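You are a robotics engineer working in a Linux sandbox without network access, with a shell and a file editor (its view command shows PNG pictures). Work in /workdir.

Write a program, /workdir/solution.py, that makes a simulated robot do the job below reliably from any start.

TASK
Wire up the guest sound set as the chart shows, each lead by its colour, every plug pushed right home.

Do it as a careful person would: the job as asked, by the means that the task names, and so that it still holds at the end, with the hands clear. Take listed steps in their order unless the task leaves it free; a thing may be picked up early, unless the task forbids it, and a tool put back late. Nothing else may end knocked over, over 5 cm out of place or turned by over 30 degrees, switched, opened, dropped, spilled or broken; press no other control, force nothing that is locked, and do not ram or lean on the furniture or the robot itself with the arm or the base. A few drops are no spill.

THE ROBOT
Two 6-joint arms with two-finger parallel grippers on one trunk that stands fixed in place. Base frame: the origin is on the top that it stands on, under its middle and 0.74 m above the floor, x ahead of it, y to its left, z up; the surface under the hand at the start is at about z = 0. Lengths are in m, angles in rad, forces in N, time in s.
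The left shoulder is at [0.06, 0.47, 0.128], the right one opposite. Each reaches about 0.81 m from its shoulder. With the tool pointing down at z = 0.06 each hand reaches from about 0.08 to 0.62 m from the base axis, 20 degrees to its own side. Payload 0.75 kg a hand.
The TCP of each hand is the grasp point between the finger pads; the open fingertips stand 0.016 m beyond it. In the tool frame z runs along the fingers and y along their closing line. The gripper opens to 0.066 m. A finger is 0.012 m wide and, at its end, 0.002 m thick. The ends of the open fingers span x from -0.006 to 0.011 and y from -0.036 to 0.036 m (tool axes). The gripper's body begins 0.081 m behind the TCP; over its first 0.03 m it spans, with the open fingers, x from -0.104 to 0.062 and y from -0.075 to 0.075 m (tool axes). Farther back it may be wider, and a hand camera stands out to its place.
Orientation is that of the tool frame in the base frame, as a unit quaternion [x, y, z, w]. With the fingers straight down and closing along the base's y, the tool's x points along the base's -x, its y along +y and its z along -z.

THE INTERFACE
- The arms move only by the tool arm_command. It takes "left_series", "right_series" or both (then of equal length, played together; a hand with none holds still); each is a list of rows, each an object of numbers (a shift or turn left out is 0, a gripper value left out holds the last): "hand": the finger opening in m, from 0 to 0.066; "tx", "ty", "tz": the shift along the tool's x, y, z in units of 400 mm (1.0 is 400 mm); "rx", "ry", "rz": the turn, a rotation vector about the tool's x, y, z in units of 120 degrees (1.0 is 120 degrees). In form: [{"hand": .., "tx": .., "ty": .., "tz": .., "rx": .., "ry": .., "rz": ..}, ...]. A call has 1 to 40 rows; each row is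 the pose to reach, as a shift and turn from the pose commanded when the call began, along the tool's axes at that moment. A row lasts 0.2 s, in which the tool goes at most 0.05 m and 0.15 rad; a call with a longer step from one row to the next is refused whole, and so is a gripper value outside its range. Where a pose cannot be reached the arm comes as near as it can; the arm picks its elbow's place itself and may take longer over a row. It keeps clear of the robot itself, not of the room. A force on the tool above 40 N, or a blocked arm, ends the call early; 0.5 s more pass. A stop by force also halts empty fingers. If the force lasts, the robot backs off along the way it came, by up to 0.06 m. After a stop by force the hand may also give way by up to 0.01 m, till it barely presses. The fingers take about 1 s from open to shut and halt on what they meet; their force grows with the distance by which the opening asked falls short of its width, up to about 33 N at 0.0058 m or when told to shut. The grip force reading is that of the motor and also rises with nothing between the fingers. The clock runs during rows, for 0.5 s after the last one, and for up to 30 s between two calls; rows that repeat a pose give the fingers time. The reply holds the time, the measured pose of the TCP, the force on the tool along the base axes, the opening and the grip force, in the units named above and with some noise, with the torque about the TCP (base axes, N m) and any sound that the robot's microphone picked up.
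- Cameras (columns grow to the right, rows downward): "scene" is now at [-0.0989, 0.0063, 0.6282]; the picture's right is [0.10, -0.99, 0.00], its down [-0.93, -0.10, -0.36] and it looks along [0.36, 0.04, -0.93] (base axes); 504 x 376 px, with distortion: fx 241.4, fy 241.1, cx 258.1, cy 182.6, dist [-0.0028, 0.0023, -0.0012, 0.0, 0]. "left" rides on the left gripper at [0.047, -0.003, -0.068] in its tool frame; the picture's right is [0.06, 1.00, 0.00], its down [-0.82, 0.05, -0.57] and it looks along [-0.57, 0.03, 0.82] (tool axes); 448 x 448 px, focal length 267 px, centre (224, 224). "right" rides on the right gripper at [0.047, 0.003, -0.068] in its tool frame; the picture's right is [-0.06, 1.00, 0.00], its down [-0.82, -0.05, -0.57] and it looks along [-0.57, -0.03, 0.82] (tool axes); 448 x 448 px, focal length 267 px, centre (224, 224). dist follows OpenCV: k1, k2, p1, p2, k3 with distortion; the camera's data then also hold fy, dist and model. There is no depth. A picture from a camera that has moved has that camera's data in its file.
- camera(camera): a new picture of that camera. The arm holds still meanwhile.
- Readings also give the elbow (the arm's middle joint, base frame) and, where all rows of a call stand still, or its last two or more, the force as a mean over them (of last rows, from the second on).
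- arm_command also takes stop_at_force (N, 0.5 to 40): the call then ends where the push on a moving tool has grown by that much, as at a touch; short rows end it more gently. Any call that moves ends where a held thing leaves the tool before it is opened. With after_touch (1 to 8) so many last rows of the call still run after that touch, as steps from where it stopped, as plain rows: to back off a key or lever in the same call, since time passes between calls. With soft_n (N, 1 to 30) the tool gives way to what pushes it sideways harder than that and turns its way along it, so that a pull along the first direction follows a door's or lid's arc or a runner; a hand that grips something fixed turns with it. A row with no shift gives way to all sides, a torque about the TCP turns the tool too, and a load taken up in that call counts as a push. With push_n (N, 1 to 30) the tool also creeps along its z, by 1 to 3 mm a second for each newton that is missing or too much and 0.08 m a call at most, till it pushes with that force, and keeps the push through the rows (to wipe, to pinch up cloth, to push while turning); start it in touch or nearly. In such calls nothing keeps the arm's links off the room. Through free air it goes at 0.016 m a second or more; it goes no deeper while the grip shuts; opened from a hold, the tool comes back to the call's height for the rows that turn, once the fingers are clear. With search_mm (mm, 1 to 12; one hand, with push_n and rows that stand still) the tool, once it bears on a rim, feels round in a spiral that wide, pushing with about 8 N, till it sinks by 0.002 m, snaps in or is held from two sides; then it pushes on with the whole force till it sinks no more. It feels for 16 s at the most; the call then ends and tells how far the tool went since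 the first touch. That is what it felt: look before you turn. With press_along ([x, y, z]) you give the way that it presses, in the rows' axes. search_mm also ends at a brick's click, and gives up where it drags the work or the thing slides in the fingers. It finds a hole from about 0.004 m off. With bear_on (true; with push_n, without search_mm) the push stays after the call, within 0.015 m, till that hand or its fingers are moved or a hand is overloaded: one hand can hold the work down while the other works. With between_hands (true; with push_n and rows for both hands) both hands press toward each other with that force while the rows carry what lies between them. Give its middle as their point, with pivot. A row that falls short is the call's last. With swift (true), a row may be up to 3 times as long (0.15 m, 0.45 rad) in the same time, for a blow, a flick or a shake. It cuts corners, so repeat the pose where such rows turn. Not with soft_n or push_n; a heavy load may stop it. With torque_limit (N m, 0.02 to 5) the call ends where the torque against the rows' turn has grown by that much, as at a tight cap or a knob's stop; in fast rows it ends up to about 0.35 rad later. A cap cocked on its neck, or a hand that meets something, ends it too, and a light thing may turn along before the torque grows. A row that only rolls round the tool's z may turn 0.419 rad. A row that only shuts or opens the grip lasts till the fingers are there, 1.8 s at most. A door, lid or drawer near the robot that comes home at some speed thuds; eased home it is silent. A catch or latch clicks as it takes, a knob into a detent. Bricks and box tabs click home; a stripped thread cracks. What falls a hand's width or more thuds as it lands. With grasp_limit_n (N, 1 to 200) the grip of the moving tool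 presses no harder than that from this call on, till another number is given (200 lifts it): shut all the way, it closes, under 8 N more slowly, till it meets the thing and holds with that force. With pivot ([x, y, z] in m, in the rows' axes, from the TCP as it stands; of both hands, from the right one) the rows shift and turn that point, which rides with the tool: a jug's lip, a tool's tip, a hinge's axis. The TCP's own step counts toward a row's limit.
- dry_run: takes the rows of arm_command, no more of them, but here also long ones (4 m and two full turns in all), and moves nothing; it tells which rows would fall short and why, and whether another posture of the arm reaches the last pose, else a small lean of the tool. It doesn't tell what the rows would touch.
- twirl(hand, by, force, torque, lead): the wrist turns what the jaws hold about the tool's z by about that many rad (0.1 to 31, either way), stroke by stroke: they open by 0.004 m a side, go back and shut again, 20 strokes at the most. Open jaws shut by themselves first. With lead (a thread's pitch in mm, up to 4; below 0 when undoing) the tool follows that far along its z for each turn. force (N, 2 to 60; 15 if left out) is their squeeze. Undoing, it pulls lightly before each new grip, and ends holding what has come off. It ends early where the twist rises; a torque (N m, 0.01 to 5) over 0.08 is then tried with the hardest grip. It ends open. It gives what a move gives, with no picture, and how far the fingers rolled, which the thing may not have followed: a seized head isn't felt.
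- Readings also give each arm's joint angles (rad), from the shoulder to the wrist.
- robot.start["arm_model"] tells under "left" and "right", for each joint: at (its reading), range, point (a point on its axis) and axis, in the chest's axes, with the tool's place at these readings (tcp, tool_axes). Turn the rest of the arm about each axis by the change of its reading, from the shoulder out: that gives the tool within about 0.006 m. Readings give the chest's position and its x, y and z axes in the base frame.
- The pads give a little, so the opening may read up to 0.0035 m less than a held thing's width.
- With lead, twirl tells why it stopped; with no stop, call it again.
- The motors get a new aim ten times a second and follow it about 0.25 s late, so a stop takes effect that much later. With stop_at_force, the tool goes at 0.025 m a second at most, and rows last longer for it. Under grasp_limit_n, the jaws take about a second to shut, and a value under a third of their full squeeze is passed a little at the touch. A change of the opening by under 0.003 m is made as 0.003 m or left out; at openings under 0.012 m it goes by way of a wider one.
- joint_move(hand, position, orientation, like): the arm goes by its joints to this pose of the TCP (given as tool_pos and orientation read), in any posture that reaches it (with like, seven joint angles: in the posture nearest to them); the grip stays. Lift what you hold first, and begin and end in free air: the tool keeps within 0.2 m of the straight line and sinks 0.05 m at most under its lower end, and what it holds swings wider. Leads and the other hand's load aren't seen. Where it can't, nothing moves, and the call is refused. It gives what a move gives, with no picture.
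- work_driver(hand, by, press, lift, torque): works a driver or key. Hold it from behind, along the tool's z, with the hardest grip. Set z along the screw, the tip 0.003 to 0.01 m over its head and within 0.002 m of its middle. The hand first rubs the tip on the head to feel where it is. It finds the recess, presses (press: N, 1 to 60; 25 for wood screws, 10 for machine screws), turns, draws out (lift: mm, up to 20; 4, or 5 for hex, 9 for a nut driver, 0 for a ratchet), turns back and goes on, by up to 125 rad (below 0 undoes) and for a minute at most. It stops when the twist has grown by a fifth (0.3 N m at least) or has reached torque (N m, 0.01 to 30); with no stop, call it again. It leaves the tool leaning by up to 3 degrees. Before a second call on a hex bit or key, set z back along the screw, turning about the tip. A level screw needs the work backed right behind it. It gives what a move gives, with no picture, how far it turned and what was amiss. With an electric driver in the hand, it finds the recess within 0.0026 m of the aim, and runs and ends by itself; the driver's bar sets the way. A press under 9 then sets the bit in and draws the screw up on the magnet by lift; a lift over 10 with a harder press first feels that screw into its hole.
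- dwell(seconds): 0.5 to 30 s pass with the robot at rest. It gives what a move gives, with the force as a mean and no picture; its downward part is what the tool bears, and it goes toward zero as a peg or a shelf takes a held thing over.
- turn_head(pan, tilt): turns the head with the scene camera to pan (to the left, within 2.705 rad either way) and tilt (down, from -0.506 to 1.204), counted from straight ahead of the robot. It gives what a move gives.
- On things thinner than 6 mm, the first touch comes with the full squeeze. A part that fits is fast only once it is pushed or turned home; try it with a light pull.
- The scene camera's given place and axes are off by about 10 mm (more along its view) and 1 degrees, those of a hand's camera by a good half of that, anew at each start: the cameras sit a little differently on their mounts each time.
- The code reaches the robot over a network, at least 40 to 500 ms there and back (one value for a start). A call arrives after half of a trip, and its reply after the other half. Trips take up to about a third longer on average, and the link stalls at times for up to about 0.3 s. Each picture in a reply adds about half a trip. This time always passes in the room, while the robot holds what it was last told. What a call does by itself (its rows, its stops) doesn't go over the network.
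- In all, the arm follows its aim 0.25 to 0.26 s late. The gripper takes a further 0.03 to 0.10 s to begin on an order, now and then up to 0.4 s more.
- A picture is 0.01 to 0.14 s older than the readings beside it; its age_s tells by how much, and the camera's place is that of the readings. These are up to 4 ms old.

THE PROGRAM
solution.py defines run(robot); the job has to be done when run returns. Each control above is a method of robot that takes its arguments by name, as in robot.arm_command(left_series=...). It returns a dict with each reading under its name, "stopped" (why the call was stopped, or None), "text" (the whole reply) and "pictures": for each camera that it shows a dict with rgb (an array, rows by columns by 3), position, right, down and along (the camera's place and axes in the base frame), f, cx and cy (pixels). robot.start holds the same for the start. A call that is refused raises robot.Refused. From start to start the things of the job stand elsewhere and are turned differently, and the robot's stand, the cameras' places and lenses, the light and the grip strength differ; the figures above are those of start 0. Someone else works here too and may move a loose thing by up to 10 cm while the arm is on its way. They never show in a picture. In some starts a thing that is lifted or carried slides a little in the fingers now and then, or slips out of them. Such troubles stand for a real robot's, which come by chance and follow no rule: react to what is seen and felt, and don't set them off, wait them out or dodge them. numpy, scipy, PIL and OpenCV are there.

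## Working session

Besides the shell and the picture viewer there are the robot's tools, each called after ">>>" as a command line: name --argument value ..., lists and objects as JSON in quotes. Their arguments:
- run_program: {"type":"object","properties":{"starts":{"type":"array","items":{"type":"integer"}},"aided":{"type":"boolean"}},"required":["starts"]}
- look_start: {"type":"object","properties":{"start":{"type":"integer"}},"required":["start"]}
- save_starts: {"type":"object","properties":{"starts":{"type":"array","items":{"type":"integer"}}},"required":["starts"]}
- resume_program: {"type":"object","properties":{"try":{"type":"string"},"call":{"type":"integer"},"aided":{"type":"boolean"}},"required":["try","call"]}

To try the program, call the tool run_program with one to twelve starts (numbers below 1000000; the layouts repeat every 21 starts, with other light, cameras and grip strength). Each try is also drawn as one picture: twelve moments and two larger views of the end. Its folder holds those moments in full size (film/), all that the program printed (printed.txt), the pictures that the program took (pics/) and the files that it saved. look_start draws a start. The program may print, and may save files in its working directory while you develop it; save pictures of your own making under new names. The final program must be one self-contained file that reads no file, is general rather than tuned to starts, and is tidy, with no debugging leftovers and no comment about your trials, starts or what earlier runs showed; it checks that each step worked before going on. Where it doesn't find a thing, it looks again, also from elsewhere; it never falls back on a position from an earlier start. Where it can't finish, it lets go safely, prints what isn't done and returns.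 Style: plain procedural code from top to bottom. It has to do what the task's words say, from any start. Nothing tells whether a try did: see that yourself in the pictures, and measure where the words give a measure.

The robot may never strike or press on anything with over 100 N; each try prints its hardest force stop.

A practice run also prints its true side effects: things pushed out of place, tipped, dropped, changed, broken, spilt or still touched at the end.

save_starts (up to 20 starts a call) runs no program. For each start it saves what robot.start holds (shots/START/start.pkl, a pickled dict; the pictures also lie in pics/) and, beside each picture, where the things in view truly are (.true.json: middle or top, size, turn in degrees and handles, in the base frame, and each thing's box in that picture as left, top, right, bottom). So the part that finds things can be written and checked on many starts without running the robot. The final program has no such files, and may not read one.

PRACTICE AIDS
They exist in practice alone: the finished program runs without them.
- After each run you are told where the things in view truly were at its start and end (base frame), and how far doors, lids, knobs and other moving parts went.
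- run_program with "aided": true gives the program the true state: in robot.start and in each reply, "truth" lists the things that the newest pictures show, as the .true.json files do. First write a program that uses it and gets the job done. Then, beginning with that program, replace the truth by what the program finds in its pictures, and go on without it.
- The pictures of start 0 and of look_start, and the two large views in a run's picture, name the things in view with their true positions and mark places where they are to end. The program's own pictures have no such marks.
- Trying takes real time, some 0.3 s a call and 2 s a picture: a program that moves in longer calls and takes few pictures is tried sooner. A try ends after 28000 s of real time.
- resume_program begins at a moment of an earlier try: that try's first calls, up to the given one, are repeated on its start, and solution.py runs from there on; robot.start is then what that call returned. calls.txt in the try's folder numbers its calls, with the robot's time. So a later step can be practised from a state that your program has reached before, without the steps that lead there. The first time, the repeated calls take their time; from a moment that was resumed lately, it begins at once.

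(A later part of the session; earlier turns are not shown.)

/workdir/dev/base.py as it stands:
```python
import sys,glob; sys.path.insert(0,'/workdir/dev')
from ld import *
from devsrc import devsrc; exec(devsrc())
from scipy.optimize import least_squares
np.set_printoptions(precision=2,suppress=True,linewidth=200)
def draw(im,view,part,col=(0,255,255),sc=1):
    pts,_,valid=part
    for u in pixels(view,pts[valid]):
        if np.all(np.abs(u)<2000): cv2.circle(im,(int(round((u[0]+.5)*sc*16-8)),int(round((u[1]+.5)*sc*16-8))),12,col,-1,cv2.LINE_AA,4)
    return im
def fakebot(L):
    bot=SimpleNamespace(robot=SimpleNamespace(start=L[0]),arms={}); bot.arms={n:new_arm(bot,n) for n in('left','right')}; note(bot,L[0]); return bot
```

View /workdir/runs/036_start5602/film.png

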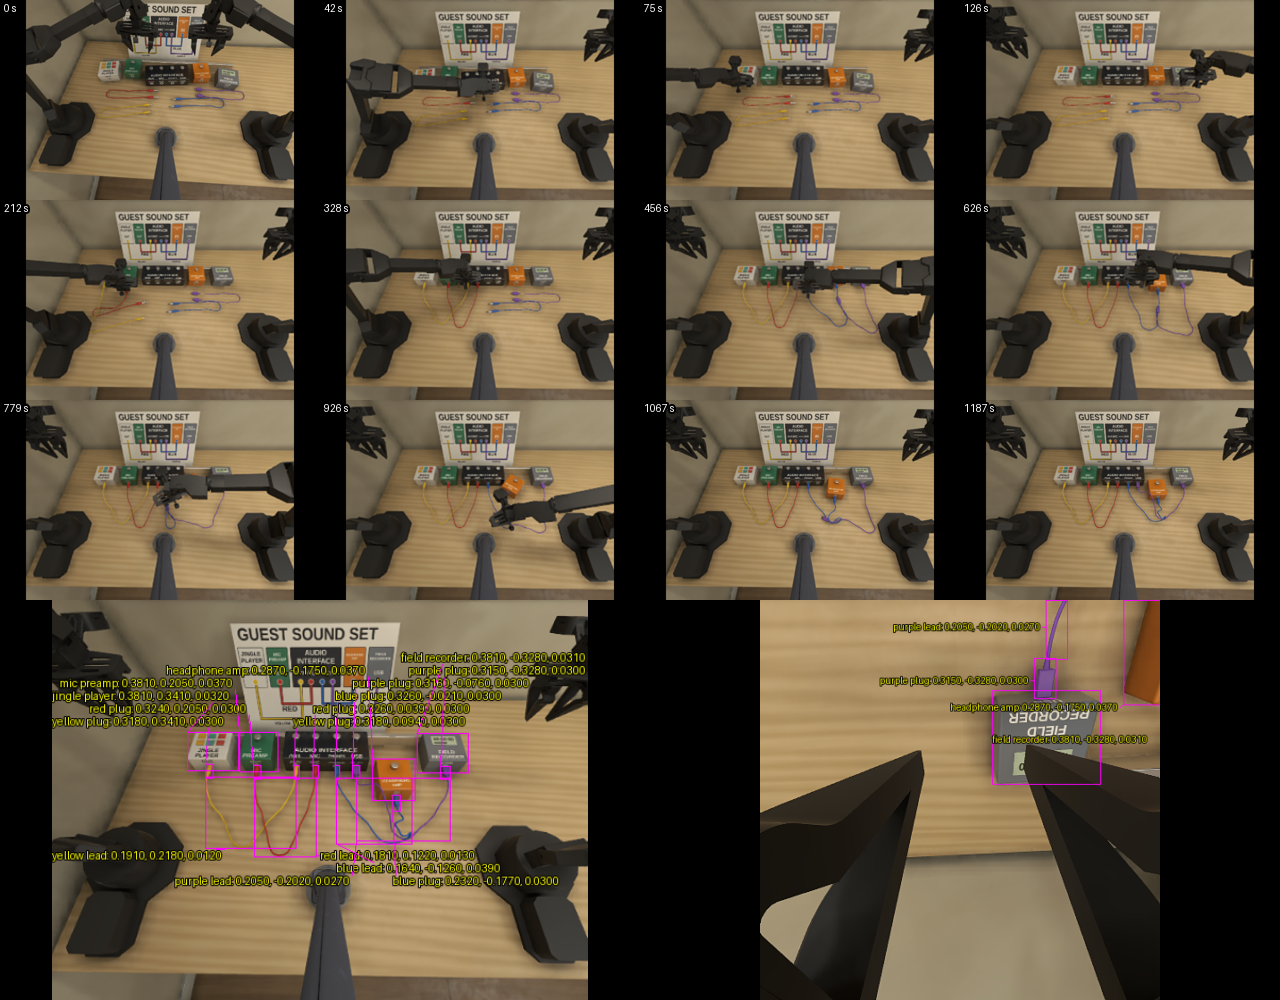

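```bash
cd /workdir && grep -v "hand on something" runs/036_start5602/dbg.txt | awk -F'[][]' '$2>300 && $2<606' | grep -v "push \|watch\|settled\|back \|relaxed" | cut -c1-140
```

```text
[302]   lying [204.6 -49.9   7.3] h96 p1 (64, 64)
[304]   closed st -18.4 dep 5.4 tilt 13.4 yaw 0.0 roll 0.0 gap 12.6
[306]   HELD st -17.5 dep 5.4 tilt 13.8 yaw -0.7 roll 0.0 gap 12.6 True
[333] HEARD snap
[334]   THRUST True
[338] see_box headphone amp True ((66, 71), (14, 14), (0, 0)) 1.1 [ 323.8 -180.9    1.1]
[338] INSPECT blue headphone amp True out -0.6 (64, 64) [] []
[338] CONNECT blue audio interface
[340] see_box audio interface True ((44, 56), (47, 47), (20, 20)) 1.5 [322.5   7.6   0.2]
[340] INSPECT blue audio interface False out 15.0 (0, 66) [] []
[342] see_box headphone amp True ((66, 71), (14, 14), (0, 0)) 0.9 [ 324.1 -181.5    0.7]
[344]  find [('1.14', '[166.5 -68.9   6.9] h97 p0'), ('0.64', '[ 176.9 -128.3    6.9] h-75 p0')]
[344]   lying [167.3 -68.9   2.7] h94 p-1 (64, 64)
[344] SEEK blue audio interface [167.3 -68.9   2.7] h94 p-1
[344]   grasp firm st -19 gap 28 tilt 15 lean 0 floor 0.3 turn 0 cords 0
[346]   lying [166.2 -72.1   6.8] h94 p2 (66, 66)
[346]   grasp firm st -19 gap 28 tilt 15 lean 0 floor 0.3 turn 0 cords 0
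[348]   lying [165.8 -71.6   7.6] h93 p2 (64, 64)
[350]   closed st -17.6 dep 5.7 tilt 12.9 yaw 0.0 roll 0.0 gap 12.6
[352]   HELD st -15.5 dep 5.7 tilt 14.6 yaw 0.1 roll 0.0 gap 12.6 True
[375] HEARD snap
[376]   THRUST True
[380] see_box audio interface True ((42, 54), (33, 33), (4, 4)) 0.6 [322.5   7.5   0.3]
[380] INSPECT blue audio interface True out -0.3 (65, 65) [] []
[380] CONNECT purple audio interface
[382] see_box audio interface True ((55, 64), (35, 35), (16, 16)) 0.7 [322.5   7.5   0.2]
[382] INSPECT purple audio interface False out 4.5 (0, 62) [] []
[384] see_box field recorder True ((61, 65), (3, 3), (0, 0)) 0.9 [ 325.1 -329.     0.9]
[386]  find [('1.08', '[ 246.  -184.3    5.6] h15 p0')]
[386]   lying [ 246.1 -185.     3.1] h15 p-0 (50, 64)
[386] SEEK purple audio interface [ 246.1 -185.     3.1] h15 p-0
[386]   grasp firm st -19 gap 32 tilt 15 lean 0 floor 0.3 turn 0 cords 0
[388]   lying [ 243.2 -185.2    5.1] h14 p3 (55, 62)
[388]   grasp MOVE st -19 gap 32 tilt 3 lean 0 floor 6.0 turn 0 cords 469
[390]   lying [ 242.2 -185.7    6.5] h14 p0 (51, 62)
[394]   closed st -18.4 dep 0.7 tilt 3.0 yaw -0.0 roll 0.0 gap 19.3
[396]   HELD PINCH let go False
[398]  find [('1.10', '[ 246.4 -190.7    5.6] h7 p0')]
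[398]   lying [ 246.2 -189.4    1.5] h10 p-2 (63, 64)
[398] SEEK purple audio interface [ 246.2 -189.4    1.5] h10 p-2
[398]   grasp MOVE st -10 gap 32 tilt 15 lean 0 floor 0.3 turn 0 cords 0
[400]   lying [ 242.5 -190.     5.2] h10 p-0 (58, 62)
[400]   grasp MOVE st -10 gap 32 tilt 3 lean 0 floor 6.0 turn 0 cords 450
[402]   lying [ 242.4 -189.2    6.5] h10 p-2 (58, 62)
[406]   closed st -9.2 dep -2.3 tilt 5.0 yaw 0.0 roll 0.0 gap 17.4
[407]   HELD st -9.2 dep -2.3 tilt 5.0 yaw 0.0 roll 0.0 gap 17.4 False
[411] PUT DOWN [ 243.  -229.2    7.3]
[414]  find [('0.95', '[ 240.  -227.2    5.6] h-15 p0')]
[414]   lying [ 240.6 -228.4    4.4] h-16 p0 (37, 42)
[414] SEEK purple audio interface [ 240.6 -228.4    4.4] h-16 p0
[414]   grasp firm st -19 gap 32 tilt 15 lean 0 floor 0.3 turn 0 cords 0
[417]   lying [ 237.2 -225.7    5.1] h-15 p0 (57, 62)
[417]   grasp MOVE st -19 gap 32 tilt 3 lean 0 floor 6.0 turn 0 cords 403
[419]   lying [ 236.3 -226.1    5.8] h-15 p0 (56, 62)
[421]   closed st -19.0 dep 0.2 tilt 2.9 yaw 0.0 roll 0.0 gap 19.0
[423]   HELD PINCH let go False
[426]  find [('0.86', '[ 240.  -228.9    5.6] h-15 p0')]
[426]   lying [ 240.3 -229.7    4.1] h-17 p0 (54, 56)
[426] SEEK purple audio interface [ 240.3 -229.7    4.1] h-17 p0
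[426]   grasp MOVE st -10 gap 32 tilt 15 lean 0 floor 0.3 turn 0 cords 0
[429]   lying [ 237.  -227.3    5.6] h-16 p-1 (57, 62)
[429]   grasp MOVE st -10 gap 32 tilt 3 lean 0 floor 6.0 turn 0 cords 343
[431]   lying [ 236.8 -227.7    5.8] h-17 p-3 (56, 62)
[434]   closed st -9.8 dep -1.4 tilt 6.2 yaw -0.0 roll 0.0 gap 17.4
[435]   HELD st -9.8 dep -1.4 tilt 6.2 yaw -0.0 roll 0.0 gap 17.4 False
[439] PUT DOWN [ 181.2 -178.4    7.1]
[442]  find [('1.17', '[ 187.5 -184.3    5.6] h-15 p0'), ('0.58', '[ 130.6 -164.1    5.6] h157 p0')]
[442]   lying [ 185.5 -180.5    0.9] h-11 p2 (44, 62)
[442] SEEK purple audio interface [ 185.5 -180.5    0.9] h-11 p2
[442]   grasp firm st -19 gap 32 tilt 15 lean 0 floor 0.3 turn 0 cords 0
[445]   lying None (38, 62)
[445] TROUBLE in grab no loose purple plug lies where one was seen
[445] RECOVER no loose purple plug lies where one was seen
[447] CONNECT purple audio interface
[449] see_box audio interface True ((56, 64), (35, 35), (16, 16)) 0.6 [322.8   7.8   0.3]
[449] INSPECT purple audio interface False out 4.5 (0, 62) [] []
[451] see_box field recorder True ((63, 66), (3, 3), (0, 0)) 0.8 [ 325.3 -328.9    0.8]
[453]  find [('1.16', '[ 187.5 -184.1    5.6] h-15 p0'), ('0.57', '[ 130.6 -163.9    5.6] h157 p0')]
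[453]   lying [ 185.5 -180.5    1.5] h-11 p1 (44, 62)
[453] SEEK purple audio interface [ 185.5 -180.5    1.5] h-11 p1
[453]   grasp firm st -19 gap 32 tilt 15 lean 0 floor 0.3 turn 0 cords 0
[456]   lying None (39, 62)
[456] TROUBLE in grab no loose purple plug lies where one was seen
[456] RECOVER no loose purple plug lies where one was seen
[458] CONNECT purple audio interface
[460] see_box audio interface True ((54, 62), (35, 35), (16, 16)) 0.4 [323.    8.    0.3]
[460] INSPECT purple audio interface False out 4.5 (0, 62) [] []
[462] see_box field recorder True ((57, 65), (3, 3), (0, 0)) 0.6 [ 325.3 -328.9    0.8]
[464]  find [('1.18', '[ 186.  -183.6    5.6] h-15 p0')]
[464]   lying [ 185.5 -180.7    0.8] h-11 p2 (44, 62)
[464] SEEK purple audio interface [ 185.5 -180.7    0.8] h-11 p2
[464]   grasp firm st -19 gap 32 tilt 15 lean 0 floor 0.3 turn 0 cords 0
[467]   lying None (38, 62)
[467] TROUBLE in grab no loose purple plug lies where one was seen
[467] RECOVER no loose purple plug lies where one was seen
[469] CONNECT yellow jingle player
[472] see_box jingle player True ((66, 66), (0, 18), (0, 0)) 0.5 [322.9 340.5   0.1]
[472] INSPECT yellow jingle player True out -0.6 (63, 65) [] []
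[472] CONNECT red mic preamp
[474] see_box mic preamp True ((62, 70), (15, 15), (0, 0)) 1.2 [324.4 203.8  -0.1]
[474] INSPECT red mic preamp True out 0.7 (63, 63) [] []
[474] CONNECT red audio interface
[476] see_box audio interface True ((52, 63), (38, 38), (4, 4)) 1.0 [323.1   8.1   0.3]
[476] INSPECT red audio interface True out -0.2 (63, 63) [] []
[476] CONNECT yellow audio interface
[478] see_box audio interface True ((54, 62), (34, 34), (0, 0)) 1.2 [323.2   8.1   0.3]
[478] INSPECT yellow audio interface True out -0.2 (65, 65) [] []
[478] CONNECT purple field recorder
[481] see_box field recorder True ((61, 61), (3, 3), (0, 0)) 0.3 [ 325.4 -328.9    0.7]
[481] INSPECT purple field recorder True out 0.1 (62, 62) [] []
[481] CONNECT blue headphone amp
[483] see_box headphone amp False ((33, 71), (4, 14), (0, 0)) 2.2 [ 324.6 -181.3    0.6]
[485] see_box headphone amp True ((69, 71), (12, 12), (0, 0)) 3.3 [ 286.3 -184.3   -0.6]
[485] INSPECT blue headphone amp True out -0.2 (66, 66) [] []
[485] CONNECT blue audio interface
[487] see_box audio interface True ((42, 53), (33, 33), (4, 4)) 0.7 [323.5   8.3   0.3]
[487] INSPECT blue audio interface True out -0.3 (66, 66) [] []
[487] CONNECT purple audio interface
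[489] see_box audio interface True ((55, 63), (35, 35), (16, 16)) 0.7 [323.5   8.3   0.3]
[489] INSPECT purple audio interface False out 4.5 (0, 62) [] []
[491] see_box field recorder True ((61, 65), (3, 3), (0, 0)) 0.4 [ 325.7 -328.8    0.7]
[493]  find [('1.17', '[ 186.  -184.7    5.6] h-15 p0'), ('0.56', '[ 129.1 -164.6    5.6] h157 p0')]
[493]   lying [ 184.8 -181.2    0.6] h-11 p1 (45, 62)
[493] SEEK purple audio interface [ 184.8 -181.2    0.6] h-11 p1
[493]   grasp firm st -19 gap 32 tilt 15 lean 0 floor 0.3 turn 0 cords 0
[496]   lying None (30, 62)
[496] TROUBLE in grab no loose purple plug lies where one was seen
[496] RECOVER no loose purple plug lies where one was seen
[498] CONNECT purple audio interface
[500] see_box audio interface True ((53, 62), (35, 35), (16, 16)) 0.3 [323.5   8.3   0.3]
[500] INSPECT purple audio interface False out 4.5 (0, 62) [] []
[502] see_box field recorder True ((63, 65), (3, 3), (0, 0)) 0.3 [ 325.8 -328.8    0.7]
[504]  find [('1.17', '[ 187.5 -184.6    5.6] h-15 p0'), ('0.57', '[ 130.6 -164.5    5.6] h157 p0')]
[504]   lying [ 185.8 -181.1    1.8] h-11 p1 (45, 62)
[504] SEEK purple audio interface [ 185.8 -181.1    1.8] h-11 p1
[504]   grasp firm st -19 gap 32 tilt 15 lean 0 floor 0.3 turn 0 cords 0
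[507]   lying [ 186.5 -181.     4.7] h-12 p0 (41, 62)
[507]   grasp MOVE st -19 gap 32 tilt 3 lean 0 floor 6.0 turn 0 cords 471
[509]   lying [ 184.7 -181.2    5.5] h-11 p-1 (41, 62)
[512]   closed st -19.5 dep -1.4 tilt 3.6 yaw -0.0 roll 0.0 gap 17.4
[513]   HELD st -19.5 dep -1.4 tilt 3.6 yaw -0.0 roll 0.0 gap 17.4 False
[517] PUT DOWN [ 210.9 -106.1    7. ]
[520]  find [('0.90', '[ 213.4 -108.6    5.6] h-8 p0')]
[520]   lying [ 212.8 -107.5    5.6] h-3 p-1 (52, 63)
[520] SEEK purple audio interface [ 212.8 -107.5    5.6] h-3 p-1
[520]   grasp firm st -19 gap 32 tilt 15 lean 0 floor 0.3 turn 0 cords 0
[523]   lying [ 210.7 -107.2    6. ] h-2 p-3 (50, 62)
[523]   grasp MOVE st -54 gap 20 tilt 15 lean 0 floor 0.3 turn 0 cords 465
[525]   lying [ 211.2 -107.4    6.4] h-3 p-3 (51, 59)
[529]   closed st -53.2 dep 3.2 tilt 17.6 yaw -0.0 roll 0.0 gap 4.5
[530]   HELD st -53.2 dep 3.2 tilt 17.6 yaw -0.0 roll 0.0 gap 5.0 False
[534] PUT DOWN [221.1   9.2   9.8]
[537]  find [('1.05', '[198.4 -15.2   5.6] h7 p0'), ('0.61', '[138.6 -22.2   5.6] h-172 p0')]
[537]   lying None (35, 56)
[540]  find []
[542]  find [('0.74', '[202.5 -11.1   5.6] h15 p0')]
[542]   lying None (26, 48)
[545]  find [('0.83', '[199.5 -10.9   5.6] h15 p0')]
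[545]   lying [198.9  -8.4   3.9] h17 p1 (43, 61)
[545] SEEK purple audio interface [198.9  -8.4   3.9] h17 p1
[545]   grasp firm st -19 gap 32 tilt 15 lean 0 floor 0.3 turn 0 cords 0
[548]   lying None (39, 62)
[548] TROUBLE in grab no loose purple plug lies where one was seen
[548] RECOVER no loose purple plug lies where one was seen
[550] CONNECT purple audio interface
[552] see_box audio interface True ((44, 62), (35, 35), (16, 16)) 0.3 [323.5   8.3   0.3]
[552] INSPECT purple audio interface False out 4.5 (0, 62) [] []
[554] see_box field recorder True ((64, 65), (3, 3), (0, 0)) 0.8 [ 325.8 -328.8    0.7]
[556]  find [('1.09', '[199.9 -14.3   5.6] h7 p0'), ('0.62', '[140.1 -21.2   5.6] h-172 p0')]
[556]   lying [202.   -8.8   6.4] h13 p3 (39, 56)
[556] SEEK purple audio interface [202.   -8.8   6.4] h13 p3
[556]   grasp firm st -19 gap 32 tilt 15 lean 0 floor 0.3 turn 0 cords 0
[558]   lying None (34, 62)
[558] TROUBLE in grab no loose purple plug lies where one was seen
[558] RECOVER no loose purple plug lies where one was seen
[560] CONNECT yellow jingle player
[563] see_box jingle player True ((65, 65), (3, 18), (0, 0)) 0.5 [323.  340.8   0.1]
[563] INSPECT yellow jingle player True out -0.7 (66, 66) [] []
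[563] CONNECT red mic preamp
[565] see_box mic preamp True ((60, 70), (16, 16), (0, 0)) 1.1 [324.4 204.1  -0.2]
[565] INSPECT red mic preamp True out 0.6 (63, 63) [] []
[565] CONNECT red audio interface
[567] see_box audio interface True ((53, 65), (37, 37), (5, 5)) 0.8 [323.5   8.4   0.3]
[567] INSPECT red audio interface True out -0.1 (65, 65) [] []
[567] CONNECT yellow audio interface
[569] see_box audio interface True ((54, 62), (35, 35), (0, 0)) 0.9 [323.5   8.4   0.3]
[569] INSPECT yellow audio interface True out -0.3 (65, 65) [] []
[569] CONNECT purple field recorder
[572] see_box field recorder True ((64, 65), (3, 3), (0, 0)) 0.3 [ 325.8 -328.7    0.6]
[572] INSPECT purple field recorder True out 0.0 (62, 62) [] []
[572] CONNECT blue headphone amp
[574] see_box headphone amp False ((22, 61), (3, 14), (0, 0)) 4.2 [ 286.4 -184.    -0.7]
[576] see_box headphone amp False ((28, 64), (0, 14), (0, 0)) 2.0 [ 286.4 -184.    -0.7]
[581] see_box headphone amp True ((69, 71), (14, 14), (0, 0)) 0.6 [ 274.9 -123.9  -44.4]
[581] INSPECT blue headphone amp True out 0.2 (64, 64) [] []
[581] CONNECT blue audio interface
[583] see_box audio interface True ((41, 53), (29, 29), (2, 2)) 0.5 [323.7   8.5   0.3]
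[583] INSPECT blue audio interface True out -0.1 (66, 66) [] []
[583] CONNECT purple audio interface
[585] see_box audio interface True ((48, 64), (35, 35), (16, 16)) 0.6 [323.7   8.5   0.3]
[585] INSPECT purple audio interface False out 4.5 (0, 62) [] []
[588] see_box field recorder True ((64, 65), (3, 3), (0, 0)) 0.5 [ 325.9 -328.7    0.6]
[590]  find [('1.07', '[199.9 -13.5   5.6] h7 p0'), ('0.62', '[140.1 -20.4   5.6] h-172 p0')]
[590]   lying [201.6  -7.6   6.1] h14 p1 (43, 63)
[590] SEEK purple audio interface [201.6  -7.6   6.1] h14 p1
[590]   grasp firm st -19 gap 32 tilt 15 lean 0 floor 0.3 turn 0 cords 0
[592]   lying [200.9  -8.    6.6] h19 p-2 (33, 47)
[592]   grasp MOVE st -54 gap 20 tilt 15 lean 0 floor 0.3 turn 0 cords 1076
[594]   lying [200.   -7.4   8.9] h20 p-3 (40, 60)
[598]   closed st -52.7 dep 1.7 tilt 18.5 yaw -0.0 roll 0.0 gap 5.0
[599]   HELD st -52.7 dep 1.7 tilt 18.5 yaw -0.0 roll 0.0 gap 5.0 False
[603] PUT DOWN [178.6 -38.8   8.4]
[605]  find [('1.25', '[184.5 -39.4   5.6] h30 p0'), ('0.64', '[131.5 -67.9   5.6] h-150 p0')]
[605]   lying [183.9 -41.1   9.7] h34 p0 (44, 63)
[605] SEEK purple audio interface [183.9 -41.1   9.7] h34 p0
[605]   grasp firm st -19 gap 32 tilt 15 lean 0 floor 0.3 turn 0 cords 0
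```

```bash
cd /workdir && grep -v "hand on something" runs/036_start5192/dbg.txt | awk -F'[][]' '($2>205 && $2<300) || ($2>470 && $2<640)' | grep -v "push \|watch\|settled\|back \|relaxed\|see_box" | cut -c1-140; cat dev/show.py
```

```text
[208] HEARD snap
[209]   THRUST True
[213] INSPECT red audio interface True out -0.5 (66, 66) [] []
[213] CONNECT yellow audio interface
[215] INSPECT yellow audio interface False out 3.2 (0, 66) [] []
[219]  find [('0.71', '[241.  298.8   5.9] h-150 p0'), ('0.70', '[329.4 343.6   5.9] h23 p0'), ('0.63', '[271.6 321.6   5.9] h-157 p0'), ('0
[222]  find [('0.90', '[245.  158.8   5.9] h-60 p0'), ('0.76', '[239.5 297.8   5.9] h-150 p0'), ('0.69', '[334.5 353.3   5.9] h30 p0'), ('0.
[222]   lying None (34, 65)
[222]   lying None (26, 65)
[222]   lying None (25, 64)
[222]   lying None (16, 66)
[224]  find [('0.77', '[209.1 216.2   5.9] h-52 p0'), ('0.57', '[171.4 264.    5.9] h128 p0')]
[224]   lying None (15, 44)
[227]  find []
[231]  find [('0.87', '[230.5 299.3   5.9] h-150 p0'), ('0.81', '[249.6 159.9   5.9] h-52 p0'), ('0.80', '[325.9 366.9   5.9] h38 p0'), ('0.
[231]   lying None (25, 66)
[231]   lying [249.8 159.6   6.1] h-53 p3 (48, 67)
[231]   lying None (27, 66)
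[231]   lying None (19, 67)
[231] SEEK yellow audio interface [249.8 159.6   6.1] h-53 p3
[231]   grasp firm st -19 gap 26 tilt 15 lean 0 floor 0.3 turn 0 cords 0
[234]   lying [251.  160.3   4.9] h-53 p1 (45, 67)
[234]   grasp MOVE st -19 gap 26 tilt 15 lean 0 floor 0.3 turn 0 cords 531
[236]   lying None (41, 66)
[236] TROUBLE in grab no loose yellow plug lies where one was seen
[236] RECOVER no loose yellow plug lies where one was seen
[238] CONNECT yellow audio interface
[240] INSPECT yellow audio interface False out 3.2 (1, 67) [] []
[244]  find [('0.72', '[239.5 299.    5.9] h-150 p0'), ('0.69', '[325.5 348.5   5.9] h30 p0'), ('0.63', '[141.8 344.4   5.9] h113 p0'), ('0.
[247]  find [('0.89', '[245.  160.9   5.9] h-60 p0'), ('0.76', '[234.1 301.6   5.9] h-157 p0'), ('0.70', '[334.5 353.8   5.9] h30 p0'), ('0.
[247]   lying None (33, 65)
[247]   lying None (28, 65)
[247]   lying None (26, 64)
[247]   lying None (16, 59)
[249]  find [('0.77', '[181.9 252.5   5.9] h128 p0'), ('0.57', '[219.6 203.2   5.9] h-52 p0')]
[249]   lying None (8, 51)
[252]  find []
[256]  find [('0.88', '[234.6 298.5   5.9] h-142 p0'), ('0.82', '[249.6 160.8   5.9] h-52 p0'), ('0.78', '[330.  366.2   5.9] h30 p0'), ('0.
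[256]   lying None (25, 66)
[256]   lying [249.7 160.2   6.6] h-53 p3 (47, 67)
[256]   lying None (27, 66)
[256]   lying None (14, 66)
[256] SEEK yellow audio interface [249.7 160.2   6.6] h-53 p3
[256]   grasp firm st -19 gap 26 tilt 15 lean 0 floor 0.3 turn 0 cords 0
[259]   lying [251.  160.5   4.9] h-53 p0 (44, 67)
[259]   grasp MOVE st -19 gap 26 tilt 15 lean 0 floor 0.3 turn 0 cords 526
[261]   lying None (42, 66)
[261] TROUBLE in grab no loose yellow plug lies where one was seen
[261] RECOVER no loose yellow plug lies where one was seen
[263] CONNECT yellow audio interface
[265] INSPECT yellow audio interface False out 3.0 (0, 66) [] []
[269]  find [('0.71', '[241.  299.3   5.9] h-150 p0'), ('0.69', '[330.9 345.5   5.9] h23 p0'), ('0.63', '[273.1 323.5   5.9] h-157 p0'), ('0
[272]  find [('0.91', '[243.5 161.4   5.9] h-60 p0'), ('0.75', '[236.5 298.9   5.9] h-150 p0'), ('0.70', '[336.  355.9   5.9] h30 p0'), ('0.
[272]   lying None (34, 65)
[272]   lying None (27, 65)
[272]   lying None (28, 65)
[272]   lying None (22, 66)
[274]  find [('0.77', '[181.9 252.2   5.9] h128 p0'), ('0.57', '[218.1 202.9   5.9] h-52 p0')]
[274]   lying None (20, 54)
[277]  find []
[281]  find [('0.89', '[234.6 299.2   5.9] h-142 p0'), ('0.82', '[248.1 161.4   5.9] h-52 p0'), ('0.81', '[328.5 365.3   5.9] h30 p0'), ('0.
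[281]   lying None (24, 66)
[281]   lying [249.  160.1   6. ] h-53 p2 (48, 67)
[281]   lying None (28, 66)
[281]   lying None (18, 67)
[281] SEEK yellow audio interface [249.  160.1   6. ] h-53 p2
[281]   grasp firm st -19 gap 26 tilt 15 lean 0 floor 0.3 turn 0 cords 0
[284]   lying [250.5 161.1   4.5] h-53 p1 (44, 67)
[284]   grasp MOVE st -19 gap 26 tilt 15 lean 0 floor 0.3 turn 0 cords 523
[286]   lying None (42, 66)
[286] TROUBLE in grab no loose yellow plug lies where one was seen
[286] RECOVER no loose yellow plug lies where one was seen
[288] CONNECT purple field recorder
[292] INSPECT purple field recorder False out 4.5 (0, 62) [] []
[294]  find [('1.22', '[183.  -24.9   5.6] h97 p0'), ('0.79', '[142.1 -28.3   5.6] h105 p0'), ('0.61', '[188.  -84.7   5.6] h-90 p0')]
[294]   lying [181.7 -24.4   1.3] h99 p1 (61, 61)
[294] SEEK purple field recorder [181.7 -24.4   1.3] h99 p1
[294]   grasp firm st -19 gap 32 tilt 15 lean 0 floor 0.3 turn 0 cords 0
[296]   lying [184.3 -29.    3. ] h99 p-1 (62, 62)
[296]   grasp firm st -19 gap 32 tilt 15 lean 0 floor 0.3 turn 0 cords 0
[298]   lying [184.3 -28.7   2.8] h98 p-0 (61, 61)
[472]  find [('0.89', '[245.  162.    5.9] h-60 p0'), ('0.76', '[238.  299.4   5.9] h-150 p0'), ('0.68', '[336.  356.4   5.9] h30 p0'), ('0.
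[472]   lying None (33, 65)
[472]   lying None (26, 65)
[472]   lying None (26, 64)
[472]   lying None (15, 66)
[474]  find [('0.78', '[180.4 256.1   5.9] h128 p0'), ('0.65', '[216.6 206.8   5.9] h-52 p0')]
[474]   lying None (16, 39)
[474]   lying None (13, 42)
[477]  find []
[481]  find [('0.88', '[231.6 298.4   5.9] h-142 p0'), ('0.82', '[330.  367.5   5.9] h30 p0'), ('0.81', '[248.1 162.1   5.9] h-52 p0'), ('0.
[481]   lying None (24, 66)
[481]   lying None (30, 66)
[481]   lying [249.2 160.8   5.9] h-53 p3 (49, 67)
[481]   lying None (17, 67)
[481] SEEK yellow audio interface [249.2 160.8   5.9] h-53 p3
[481]   grasp firm st -19 gap 26 tilt 15 lean 0 floor 0.3 turn 0 cords 0
[484]   lying [251.6 160.9   4.3] h-53 p2 (44, 67)
[484]   grasp MOVE st -19 gap 26 tilt 15 lean 0 floor 0.3 turn 0 cords 529
[486]   lying None (42, 66)
[486] TROUBLE in grab no loose yellow plug lies where one was seen
[486] RECOVER no loose yellow plug lies where one was seen
[488] CONNECT yellow audio interface
[490] INSPECT yellow audio interface False out 3.2 (1, 67) [] []
[494]  find [('0.71', '[241.  299.8   5.9] h-150 p0'), ('0.69', '[330.9 346.1   5.9] h23 p0'), ('0.64', '[273.1 324.1   5.9] h-157 p0'), ('0
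[497]  find [('0.90', '[245.  162.7   5.9] h-60 p0'), ('0.75', '[236.5 300.2   5.9] h-150 p0'), ('0.69', '[334.5 357.2   5.9] h30 p0'), ('0.
[497]   lying None (34, 65)
[497]   lying None (25, 65)
[497]   lying None (28, 65)
[497]   lying None (16, 66)
[499]  find [('0.78', '[181.9 253.6   5.9] h128 p0'), ('0.60', '[218.1 204.3   5.9] h-52 p0')]
[499]   lying None (11, 53)
[502]  find []
[506]  find [('0.87', '[231.6 299.2   5.9] h-142 p0'), ('0.82', '[249.6 159.9   5.9] h-52 p0'), ('0.81', '[328.5 368.3   5.9] h30 p0'), ('0.
[506]   lying None (23, 66)
[506]   lying [249.5 160.9   7. ] h-53 p2 (48, 67)
[506]   lying None (29, 66)
[506]   lying None (11, 67)
[506] SEEK yellow audio interface [249.5 160.9   7. ] h-53 p2
[506]   grasp firm st -19 gap 26 tilt 15 lean 0 floor 0.3 turn 0 cords 0
[509]   lying [250.9 161.4   4.8] h-53 p0 (44, 67)
[509]   grasp MOVE st -19 gap 26 tilt 15 lean 0 floor 0.3 turn 0 cords 529
[511]   lying None (42, 66)
[511] TROUBLE in grab no loose yellow plug lies where one was seen
[511] RECOVER no loose yellow plug lies where one was seen
[513] CONNECT yellow audio interface
[515] INSPECT yellow audio interface False out 3.2 (0, 66) [] []
[519]  find [('0.72', '[239.5 299.3   5.9] h-150 p0'), ('0.69', '[325.5 348.8   5.9] h30 p0'), ('0.65', '[140.3 350.7   5.9] h113 p0'), ('0.
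[522]  find [('0.89', '[245.  162.7   5.9] h-60 p0'), ('0.76', '[236.5 300.2   5.9] h-150 p0'), ('0.70', '[334.5 357.2   5.9] h30 p0'), ('0.
[522]   lying None (34, 65)
[522]   lying None (23, 64)
[522]   lying None (24, 64)
[522]   lying None (16, 67)
[524]  find [('0.78', '[180.4 257.1   5.9] h128 p0'), ('0.66', '[216.6 207.8   5.9] h-52 p0')]
[524]   lying None (13, 50)
[524]   lying None (13, 40)
[527]  find []
[531]  find [('0.88', '[233.1 300.2   5.9] h-142 p0'), ('0.82', '[249.6 160.9   5.9] h-52 p0'), ('0.82', '[330.  369.3   5.9] h30 p0'), ('0.
[531]   lying None (26, 66)
[531]   lying [249.7 161.2   7.2] h-53 p3 (50, 67)
[531]   lying None (29, 66)
[531]   lying None (18, 67)
[531] SEEK yellow audio interface [249.7 161.2   7.2] h-53 p3
[531]   grasp firm st -19 gap 26 tilt 15 lean 0 floor 0.3 turn 0 cords 0
[534]   lying None (43, 67)
[534] TROUBLE in grab no loose yellow plug lies where one was seen
[534] RECOVER no loose yellow plug lies where one was seen
[536] CONNECT purple field recorder
[540] INSPECT purple field recorder True out 0.2 (62, 62) [] []
[540] CONNECT blue headphone amp
[542] INSPECT blue headphone amp True out -0.0 (63, 63) [] []
[542] CONNECT blue audio interface
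[544] INSPECT blue audio interface True out 0.1 (63, 63) [] []
[544] CONNECT purple audio interface
[546] INSPECT purple audio interface True out 0.4 (62, 62) [] []
[546] CONNECT yellow jingle player
[549] INSPECT yellow jingle player True out -0.9 (67, 67) [] []
[549] CONNECT red mic preamp
[551] INSPECT red mic preamp True out 0.5 (66, 66) [] []
[551] CONNECT red audio interface
[553] INSPECT red audio interface True out -0.2 (64, 64) [] []
[553] CONNECT yellow audio interface
[555] INSPECT yellow audio interface False out 3.2 (2, 66) [] []
[559]  find [('0.73', '[241.  299.8   5.9] h-150 p0'), ('0.69', '[329.4 344.5   5.9] h23 p0'), ('0.63', '[217.7 306.9   5.9] h-67 p0'), ('0.
[562]  find [('0.87', '[245.  161.2   5.9] h-60 p0'), ('0.77', '[239.5 300.2   5.9] h-150 p0'), ('0.69', '[334.5 355.7   5.9] h30 p0'), ('0.
[562]   lying None (33, 65)
[562]   lying None (26, 65)
[562]   lying None (25, 65)
[562]   lying None (17, 66)
[564]  find [('0.77', '[178.9 256.7   5.9] h128 p0'), ('0.65', '[215.1 207.4   5.9] h-52 p0')]
[564]   lying None (17, 41)
[567]  find []
[571]  find [('0.88', '[229.  300.7   5.9] h-150 p0'), ('0.81', '[249.6 159.8   5.9] h-52 p0'), ('0.80', '[330.  366.7   5.9] h30 p0'), ('0.
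[571]   lying None (25, 66)
[571]   lying [249.4 160.6   6.2] h-53 p3 (49, 67)
[571]   lying None (28, 66)
[571]   lying None (18, 67)
[571] SEEK yellow audio interface [249.4 160.6   6.2] h-53 p3
[571]   grasp firm st -19 gap 26 tilt 15 lean 0 floor 0.3 turn 0 cords 0
[574]   lying [250.8 161.1   4.3] h-53 p1 (44, 67)
[574]   grasp MOVE st -19 gap 26 tilt 15 lean 0 floor 0.3 turn 0 cords 519
[576]   lying [250.4 160.9   4.8] h-53 p2 (43, 66)
[580]   closed st -15.7 dep 3.5 tilt 13.5 yaw -0.0 roll 0.0 gap 11.0
[581]   HELD st -15.7 dep 3.5 tilt 13.5 yaw -0.0 roll 0.0 gap 11.0 False
[585] PUT DOWN [254.  216.    6.7]
[587]  find [('1.25', '[261.  205.6   5.9] h-30 p0'), ('0.71', '[245.5 301.6   5.9] h-150 p0'), ('0.71', '[208.  234.1   5.9] h150 p0'), ('0
[587]   lying [261.9 202.    5.2] h-33 p-1 (66, 66)
[587] SEEK yellow audio interface [261.9 202.    5.2] h-33 p-1
[587]   grasp firm st -19 gap 26 tilt 15 lean 0 floor 0.3 turn 0 cords 0
[589]   lying [261.3 201.6   3.6] h-33 p1 (65, 66)
[589]   grasp firm st -15 gap 26 tilt 15 lean 0 floor 0.3 turn 0 cords 337
[591]   lying [261.3 201.6   5.2] h-33 p1 (66, 66)
[593]   closed st -14.3 dep 4.2 tilt 13.5 yaw -0.0 roll 0.0 gap 10.6
[595]   HELD st -12.8 dep 4.3 tilt 14.5 yaw -0.0 roll 0.0 gap 10.6 True
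[614] HEARD snap
[615]   THRUST True
[619] INSPECT yellow audio interface True out -0.5 (66, 66) [] []
[619] CONNECT purple field recorder
[622] INSPECT purple field recorder True out 0.3 (62, 62) [] []
[622] CONNECT blue headphone amp
[624] INSPECT blue headphone amp True out -0.1 (63, 63) [] []
[624] CONNECT blue audio interface
[626] INSPECT blue audio interface True out 0.2 (63, 63) [] []
[626] CONNECT purple audio interface
[628] INSPECT purple audio interface True out 0.5 (62, 62) [] []
[628] CONNECT yellow jingle player
[631] INSPECT yellow jingle player True out -0.8 (65, 66) [] []
[631] CONNECT red mic preamp
[633] INSPECT red mic preamp True out 0.6 (66, 66) [] []
[633] CONNECT red audio interface
[635] INSPECT red audio interface True out -0.1 (66, 66) [] []
[635] CONNECT yellow audio interface
[637] INSPECT yellow audio interface True out -0.4 (65, 65) [] []
[637] CONNECT purple field recorder
# usage: show.py run cols scale [crop x0 y0 x1 y1 (upright)] -- indices/tags
exec(open('/workdir/dev/base.py').read())
run,cols,sc=sys.argv[1],int(sys.argv[2]),float(sys.argv[3]); rest=sys.argv[4:]; crop=None
if rest and rest[0]=='crop': crop=list(map(int,rest[1:5])); rest=rest[5:]
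L=[r for r in load(run) if r.get('pictures') and r['call']=='camera']
if not rest: print([(r['n'],r.get('tag','')) for r in L]); sys.exit()
want=[]
for a in rest:
    if '-' in a and a.replace('-','').isdigit(): lo,hi=map(int,a.split('-')); want+=[r for r in L if lo<=r['n']<=hi]
    elif a.isdigit(): want+=[r for r in L if r['n']==int(a)]
    else: want+=[r for r in L if r.get('tag','').startswith(a)]
ims=[]
for r in want:
    (cam,c),=r['pictures'].items(); v=make_view(c); im=cv2.resize(np.clip(255*(bgr(c)/255)**.8,0,255).astype('u1'),None,fx=sc,fy=sc,interpolation=cv2.INTER_CUBIC if sc>1 else cv2.INTER_AREA)
    V=r.get('view',{})
    if 'report' in V:
        for p,col in zip(V['report'][4],[(0,255,255),(0,0,255),(0,255,0)]): draw(im,v,p,col,sc)
    if 'plug_report' in V: draw(im,v,V['plug_report'][4][0],(255,255,0),sc)
    if cam!='scene':
        im=up(im)
        if crop: im=im[int(crop[1]*sc):int(crop[3]*sc),int(crop[0]*sc):int(crop[2]*sc)].copy()
    ims.append(label(im,'%d %s'%(r['n'],r.get('tag',''))))
sheet(ims,cols)
```

```bash
cd /workdir && cat src/50_plugs.py && python3 dev/show.py 036_start5192 3 1 219-236 && cp view/m.png view/m1.png && python3 dev/show.py 036_start5602 4 0.9 384-445
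```

```text
# ---------------------------------------------------------------- plugs and cords in pictures

def world_pixels(view, points):
    return pixels(view, (np.asarray(points) - view.p) @ view.R)


def chroma(rgb):
    logs = np.log(np.maximum(rgb, 0) + 6)
    return logs[..., [0, 2]] - logs[..., [1]]


def table_colour(view):
    """The usual colour of the table before the boxes, which shows this camera's colour cast."""
    x, y = np.meshgrid(np.arange(0.08, 0.4, 0.005), np.arange(-0.35, 0.5, 0.005))
    uv = world_pixels(view, np.dstack([x, y, 0 * x]))
    rgb = sample(view.smooth, uv)[in_picture(view, uv)]
    return np.median(chroma(rgb[rgb.sum(1) > 0.6 * np.percentile(rgb.sum(1), 90)]), axis=0)


def colour_share(view, colour):
    """How surely each pixel has a lead's colour, from 0 to 1."""
    hue, change = np.array(COLOURS[colour].hue), chroma(view.smooth) - view.wood
    along, aside = change @ hue / (hue @ hue), np.abs(change @ [hue[1], -hue[0]]) / (hue @ hue)
    return (np.clip((along - 0.4) / 0.2, 0, 1) * np.clip((0.5 * along - aside) / 0.1, 0, 1)).astype(np.float32)


def cover(view, mask, points):
    """Marks the hull of these points, given in the camera's frame, in a mask."""
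    if points[:, 2].max() > 0.02:
        hull = cv2.convexHull(np.clip(pixels(view, points), -3000, 3000).astype(np.int32))
        cv2.fillConvexPoly(mask, hull, 1.0)


def corners(pose, low, high):
    return np.stack(np.meshgrid(*zip(low, high)), -1).reshape(-1, 3) @ pose[1].T + pose[0]


def plug_corners(pose, kind, margin):
    half = np.add(kind.across, margin)
    return corners(pose, np.r_[-BARREL - RELIEF - margin, -half], np.r_[margin, half])


def off_table(bot, view):
    """Where a picture shows boxes, what stands behind them, or plugs that are in already."""
    mask = np.zeros(view.rgb.shape[:2], np.float32)
    for box in bot.boxes.values():
        pose = box_pose(bot.state[box.slots])
        hull = corners(pose, [0.006, -box.width / 2, 0.0], [BOX_DEPTH, box.width / 2, box.height + 0.01])
        cover(view, mask, (hull - view.p) @ view.R)
    for job in bot.jobs:
        if job.inside:
            cover(view, mask, (plug_corners(socket_pose(bot, job.box, job.y), job.kind, 0.005) - view.p) @ view.R)
    return mask


def table_grid(low, high, height, pitch):
    x, y = np.meshgrid(np.arange(low[0], high[0], pitch), np.arange(low[1], high[1], pitch))
    return np.dstack([x, y, np.full_like(x, height)])


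def find_plugs(bot, view, colour, kind, low, high):
    """Plugs of a colour lying on the table between low and high, best first, as (score, pose)."""
    pitch, wide = 0.0015, kind.across[0]
    grid = table_grid(np.subtract(low, 0.04), np.add(high, 0.04), kind.across[1], pitch)
    uv = world_pixels(view, grid)
    share = sample(colour_share(view, colour) * (1 - off_table(bot, view)), uv) * in_picture(view, uv)
    dx, dy = np.meshgrid(*[np.arange(-24, 25) * pitch] * 2)
    scores, headings = [], np.radians(np.arange(0, 360, 7.5))
    for heading in headings:
        along, aside = dx * np.cos(heading) + dy * np.sin(heading), np.abs(dy * np.cos(heading) - dx * np.sin(heading))
        zones = ((1.0, (np.abs(along) < 0.014) & (aside < wide - 0.0005)),
                 (0.3, (along < -0.017) & (along > -0.034) & (aside < 0.002)),
                 (-0.8, (np.abs(along + 0.007) < 0.025) & (np.abs(aside - wide - 0.005) < 0.0025)),
                 (-0.6, (along > 0.019) & (along < 0.03) & (aside < 0.004)))
        scores.append(cv2.filter2D(share, -1, sum(weight * zone / zone.sum() for weight, zone in zones)))
    best, way, found = np.max(scores, axis=0), np.argmax(scores, axis=0), []
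    while len(found) < 4:
        at = np.unravel_index(best.argmax(), best.shape)
        if best[at] < 0.55:
            break
        heading = wrap(headings[way[at]])
        found.append((float(best[at]), (grid[at] + BARREL / 2 * level(heading), turn(UP * heading))))
        away = (grid - grid[at]) @ turn(UP * heading)
        best[(np.abs(away[..., 0]) < 0.03) & (np.abs(away[..., 1]) < 1.7 * wide)] = 0.0
    return found


def plug_outline(kind, R, t):
    """The silhouette of a plug's coloured part, whose frame is R, t in the camera's frame."""
    (wide, high), at = kind.across, lambda x: t + x * R[:, 0]
    if kind.flat:
        barrel = rounded_box(R, t, [-BARREL, -wide, -high], [0.0, wide, high], 0.002, (14, 10, 4))
    else:
        barrel = joined([flanks(R, t, (0.0015 - BARREL, wide), (-0.0015, wide), 16),
                         rim(R, t, 0.0, 1, wide, 0.0013, 32), rim(R, t, -BARREL, -1, wide, 0.0013, 32)])
    relief = flanks(R, t, (-BARREL - RELIEF, 0.0027), (-BARREL, 0.004), 8)
    return joined([clear_of(barrel, at(-BARREL - 0.002), at(-BARREL - 0.02), 0.0044),
                   clear_of(relief, at(0.003 - BARREL), at(0.01 - BARREL), high + 0.0005)])


def fit_plug(view, colour, kind, pose, spread, hidden):
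    """Fits a plug near a pose in the camera's frame; spread is in turns about and shifts along its axes.

    Returns the pose and the share of its outline that lies on edges.
    """
    middle = np.array([BARREL / 2, 0.0, 0.0])

    def moved(x):
        R = pose[1] @ turn(x[:3])
        return pose[0] + pose[1] @ (x[3:] - middle) + R @ middle, R

    outline = lambda x: [plug_outline(kind, *moved(x)[::-1])]
    groups = [(view.smooth @ np.float32(COLOURS[colour].tint), True, 7, 0.5)]
    starts = search_outline(view, edge_grain(3 * colour_share(view, colour), hidden), outline, np.zeros(6),
                            np.diag(np.square(spread)), 4000, keep=2)
    found = [fit_outline(view, outline, groups, start, lambda x: x / spread, (5, 4, 3, 2, 2), hidden) for start in starts]
    x, _, [(hits, count)] = max(found, key=lambda fit: 2 * fit[2][0][0] - fit[2][0][1])
    return moved(x), hits / max(count, 30)


def fit_lying(view, colour, kind, pose, slip):
    """Refines the pose of a plug that lies within slip of a guess; None if it is not there."""
    near = view.R.T @ (pose[0] - view.p), view.R.T @ pose[1]
    (t, R), share = fit_plug(view, colour, kind, near, np.array([0.06, 0.06, 0.04 + 15 * slip, slip, slip, 0.003]), view.hidden)
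    return (view.p + view.R @ t, view.R @ R) if share > 0.65 else None
```

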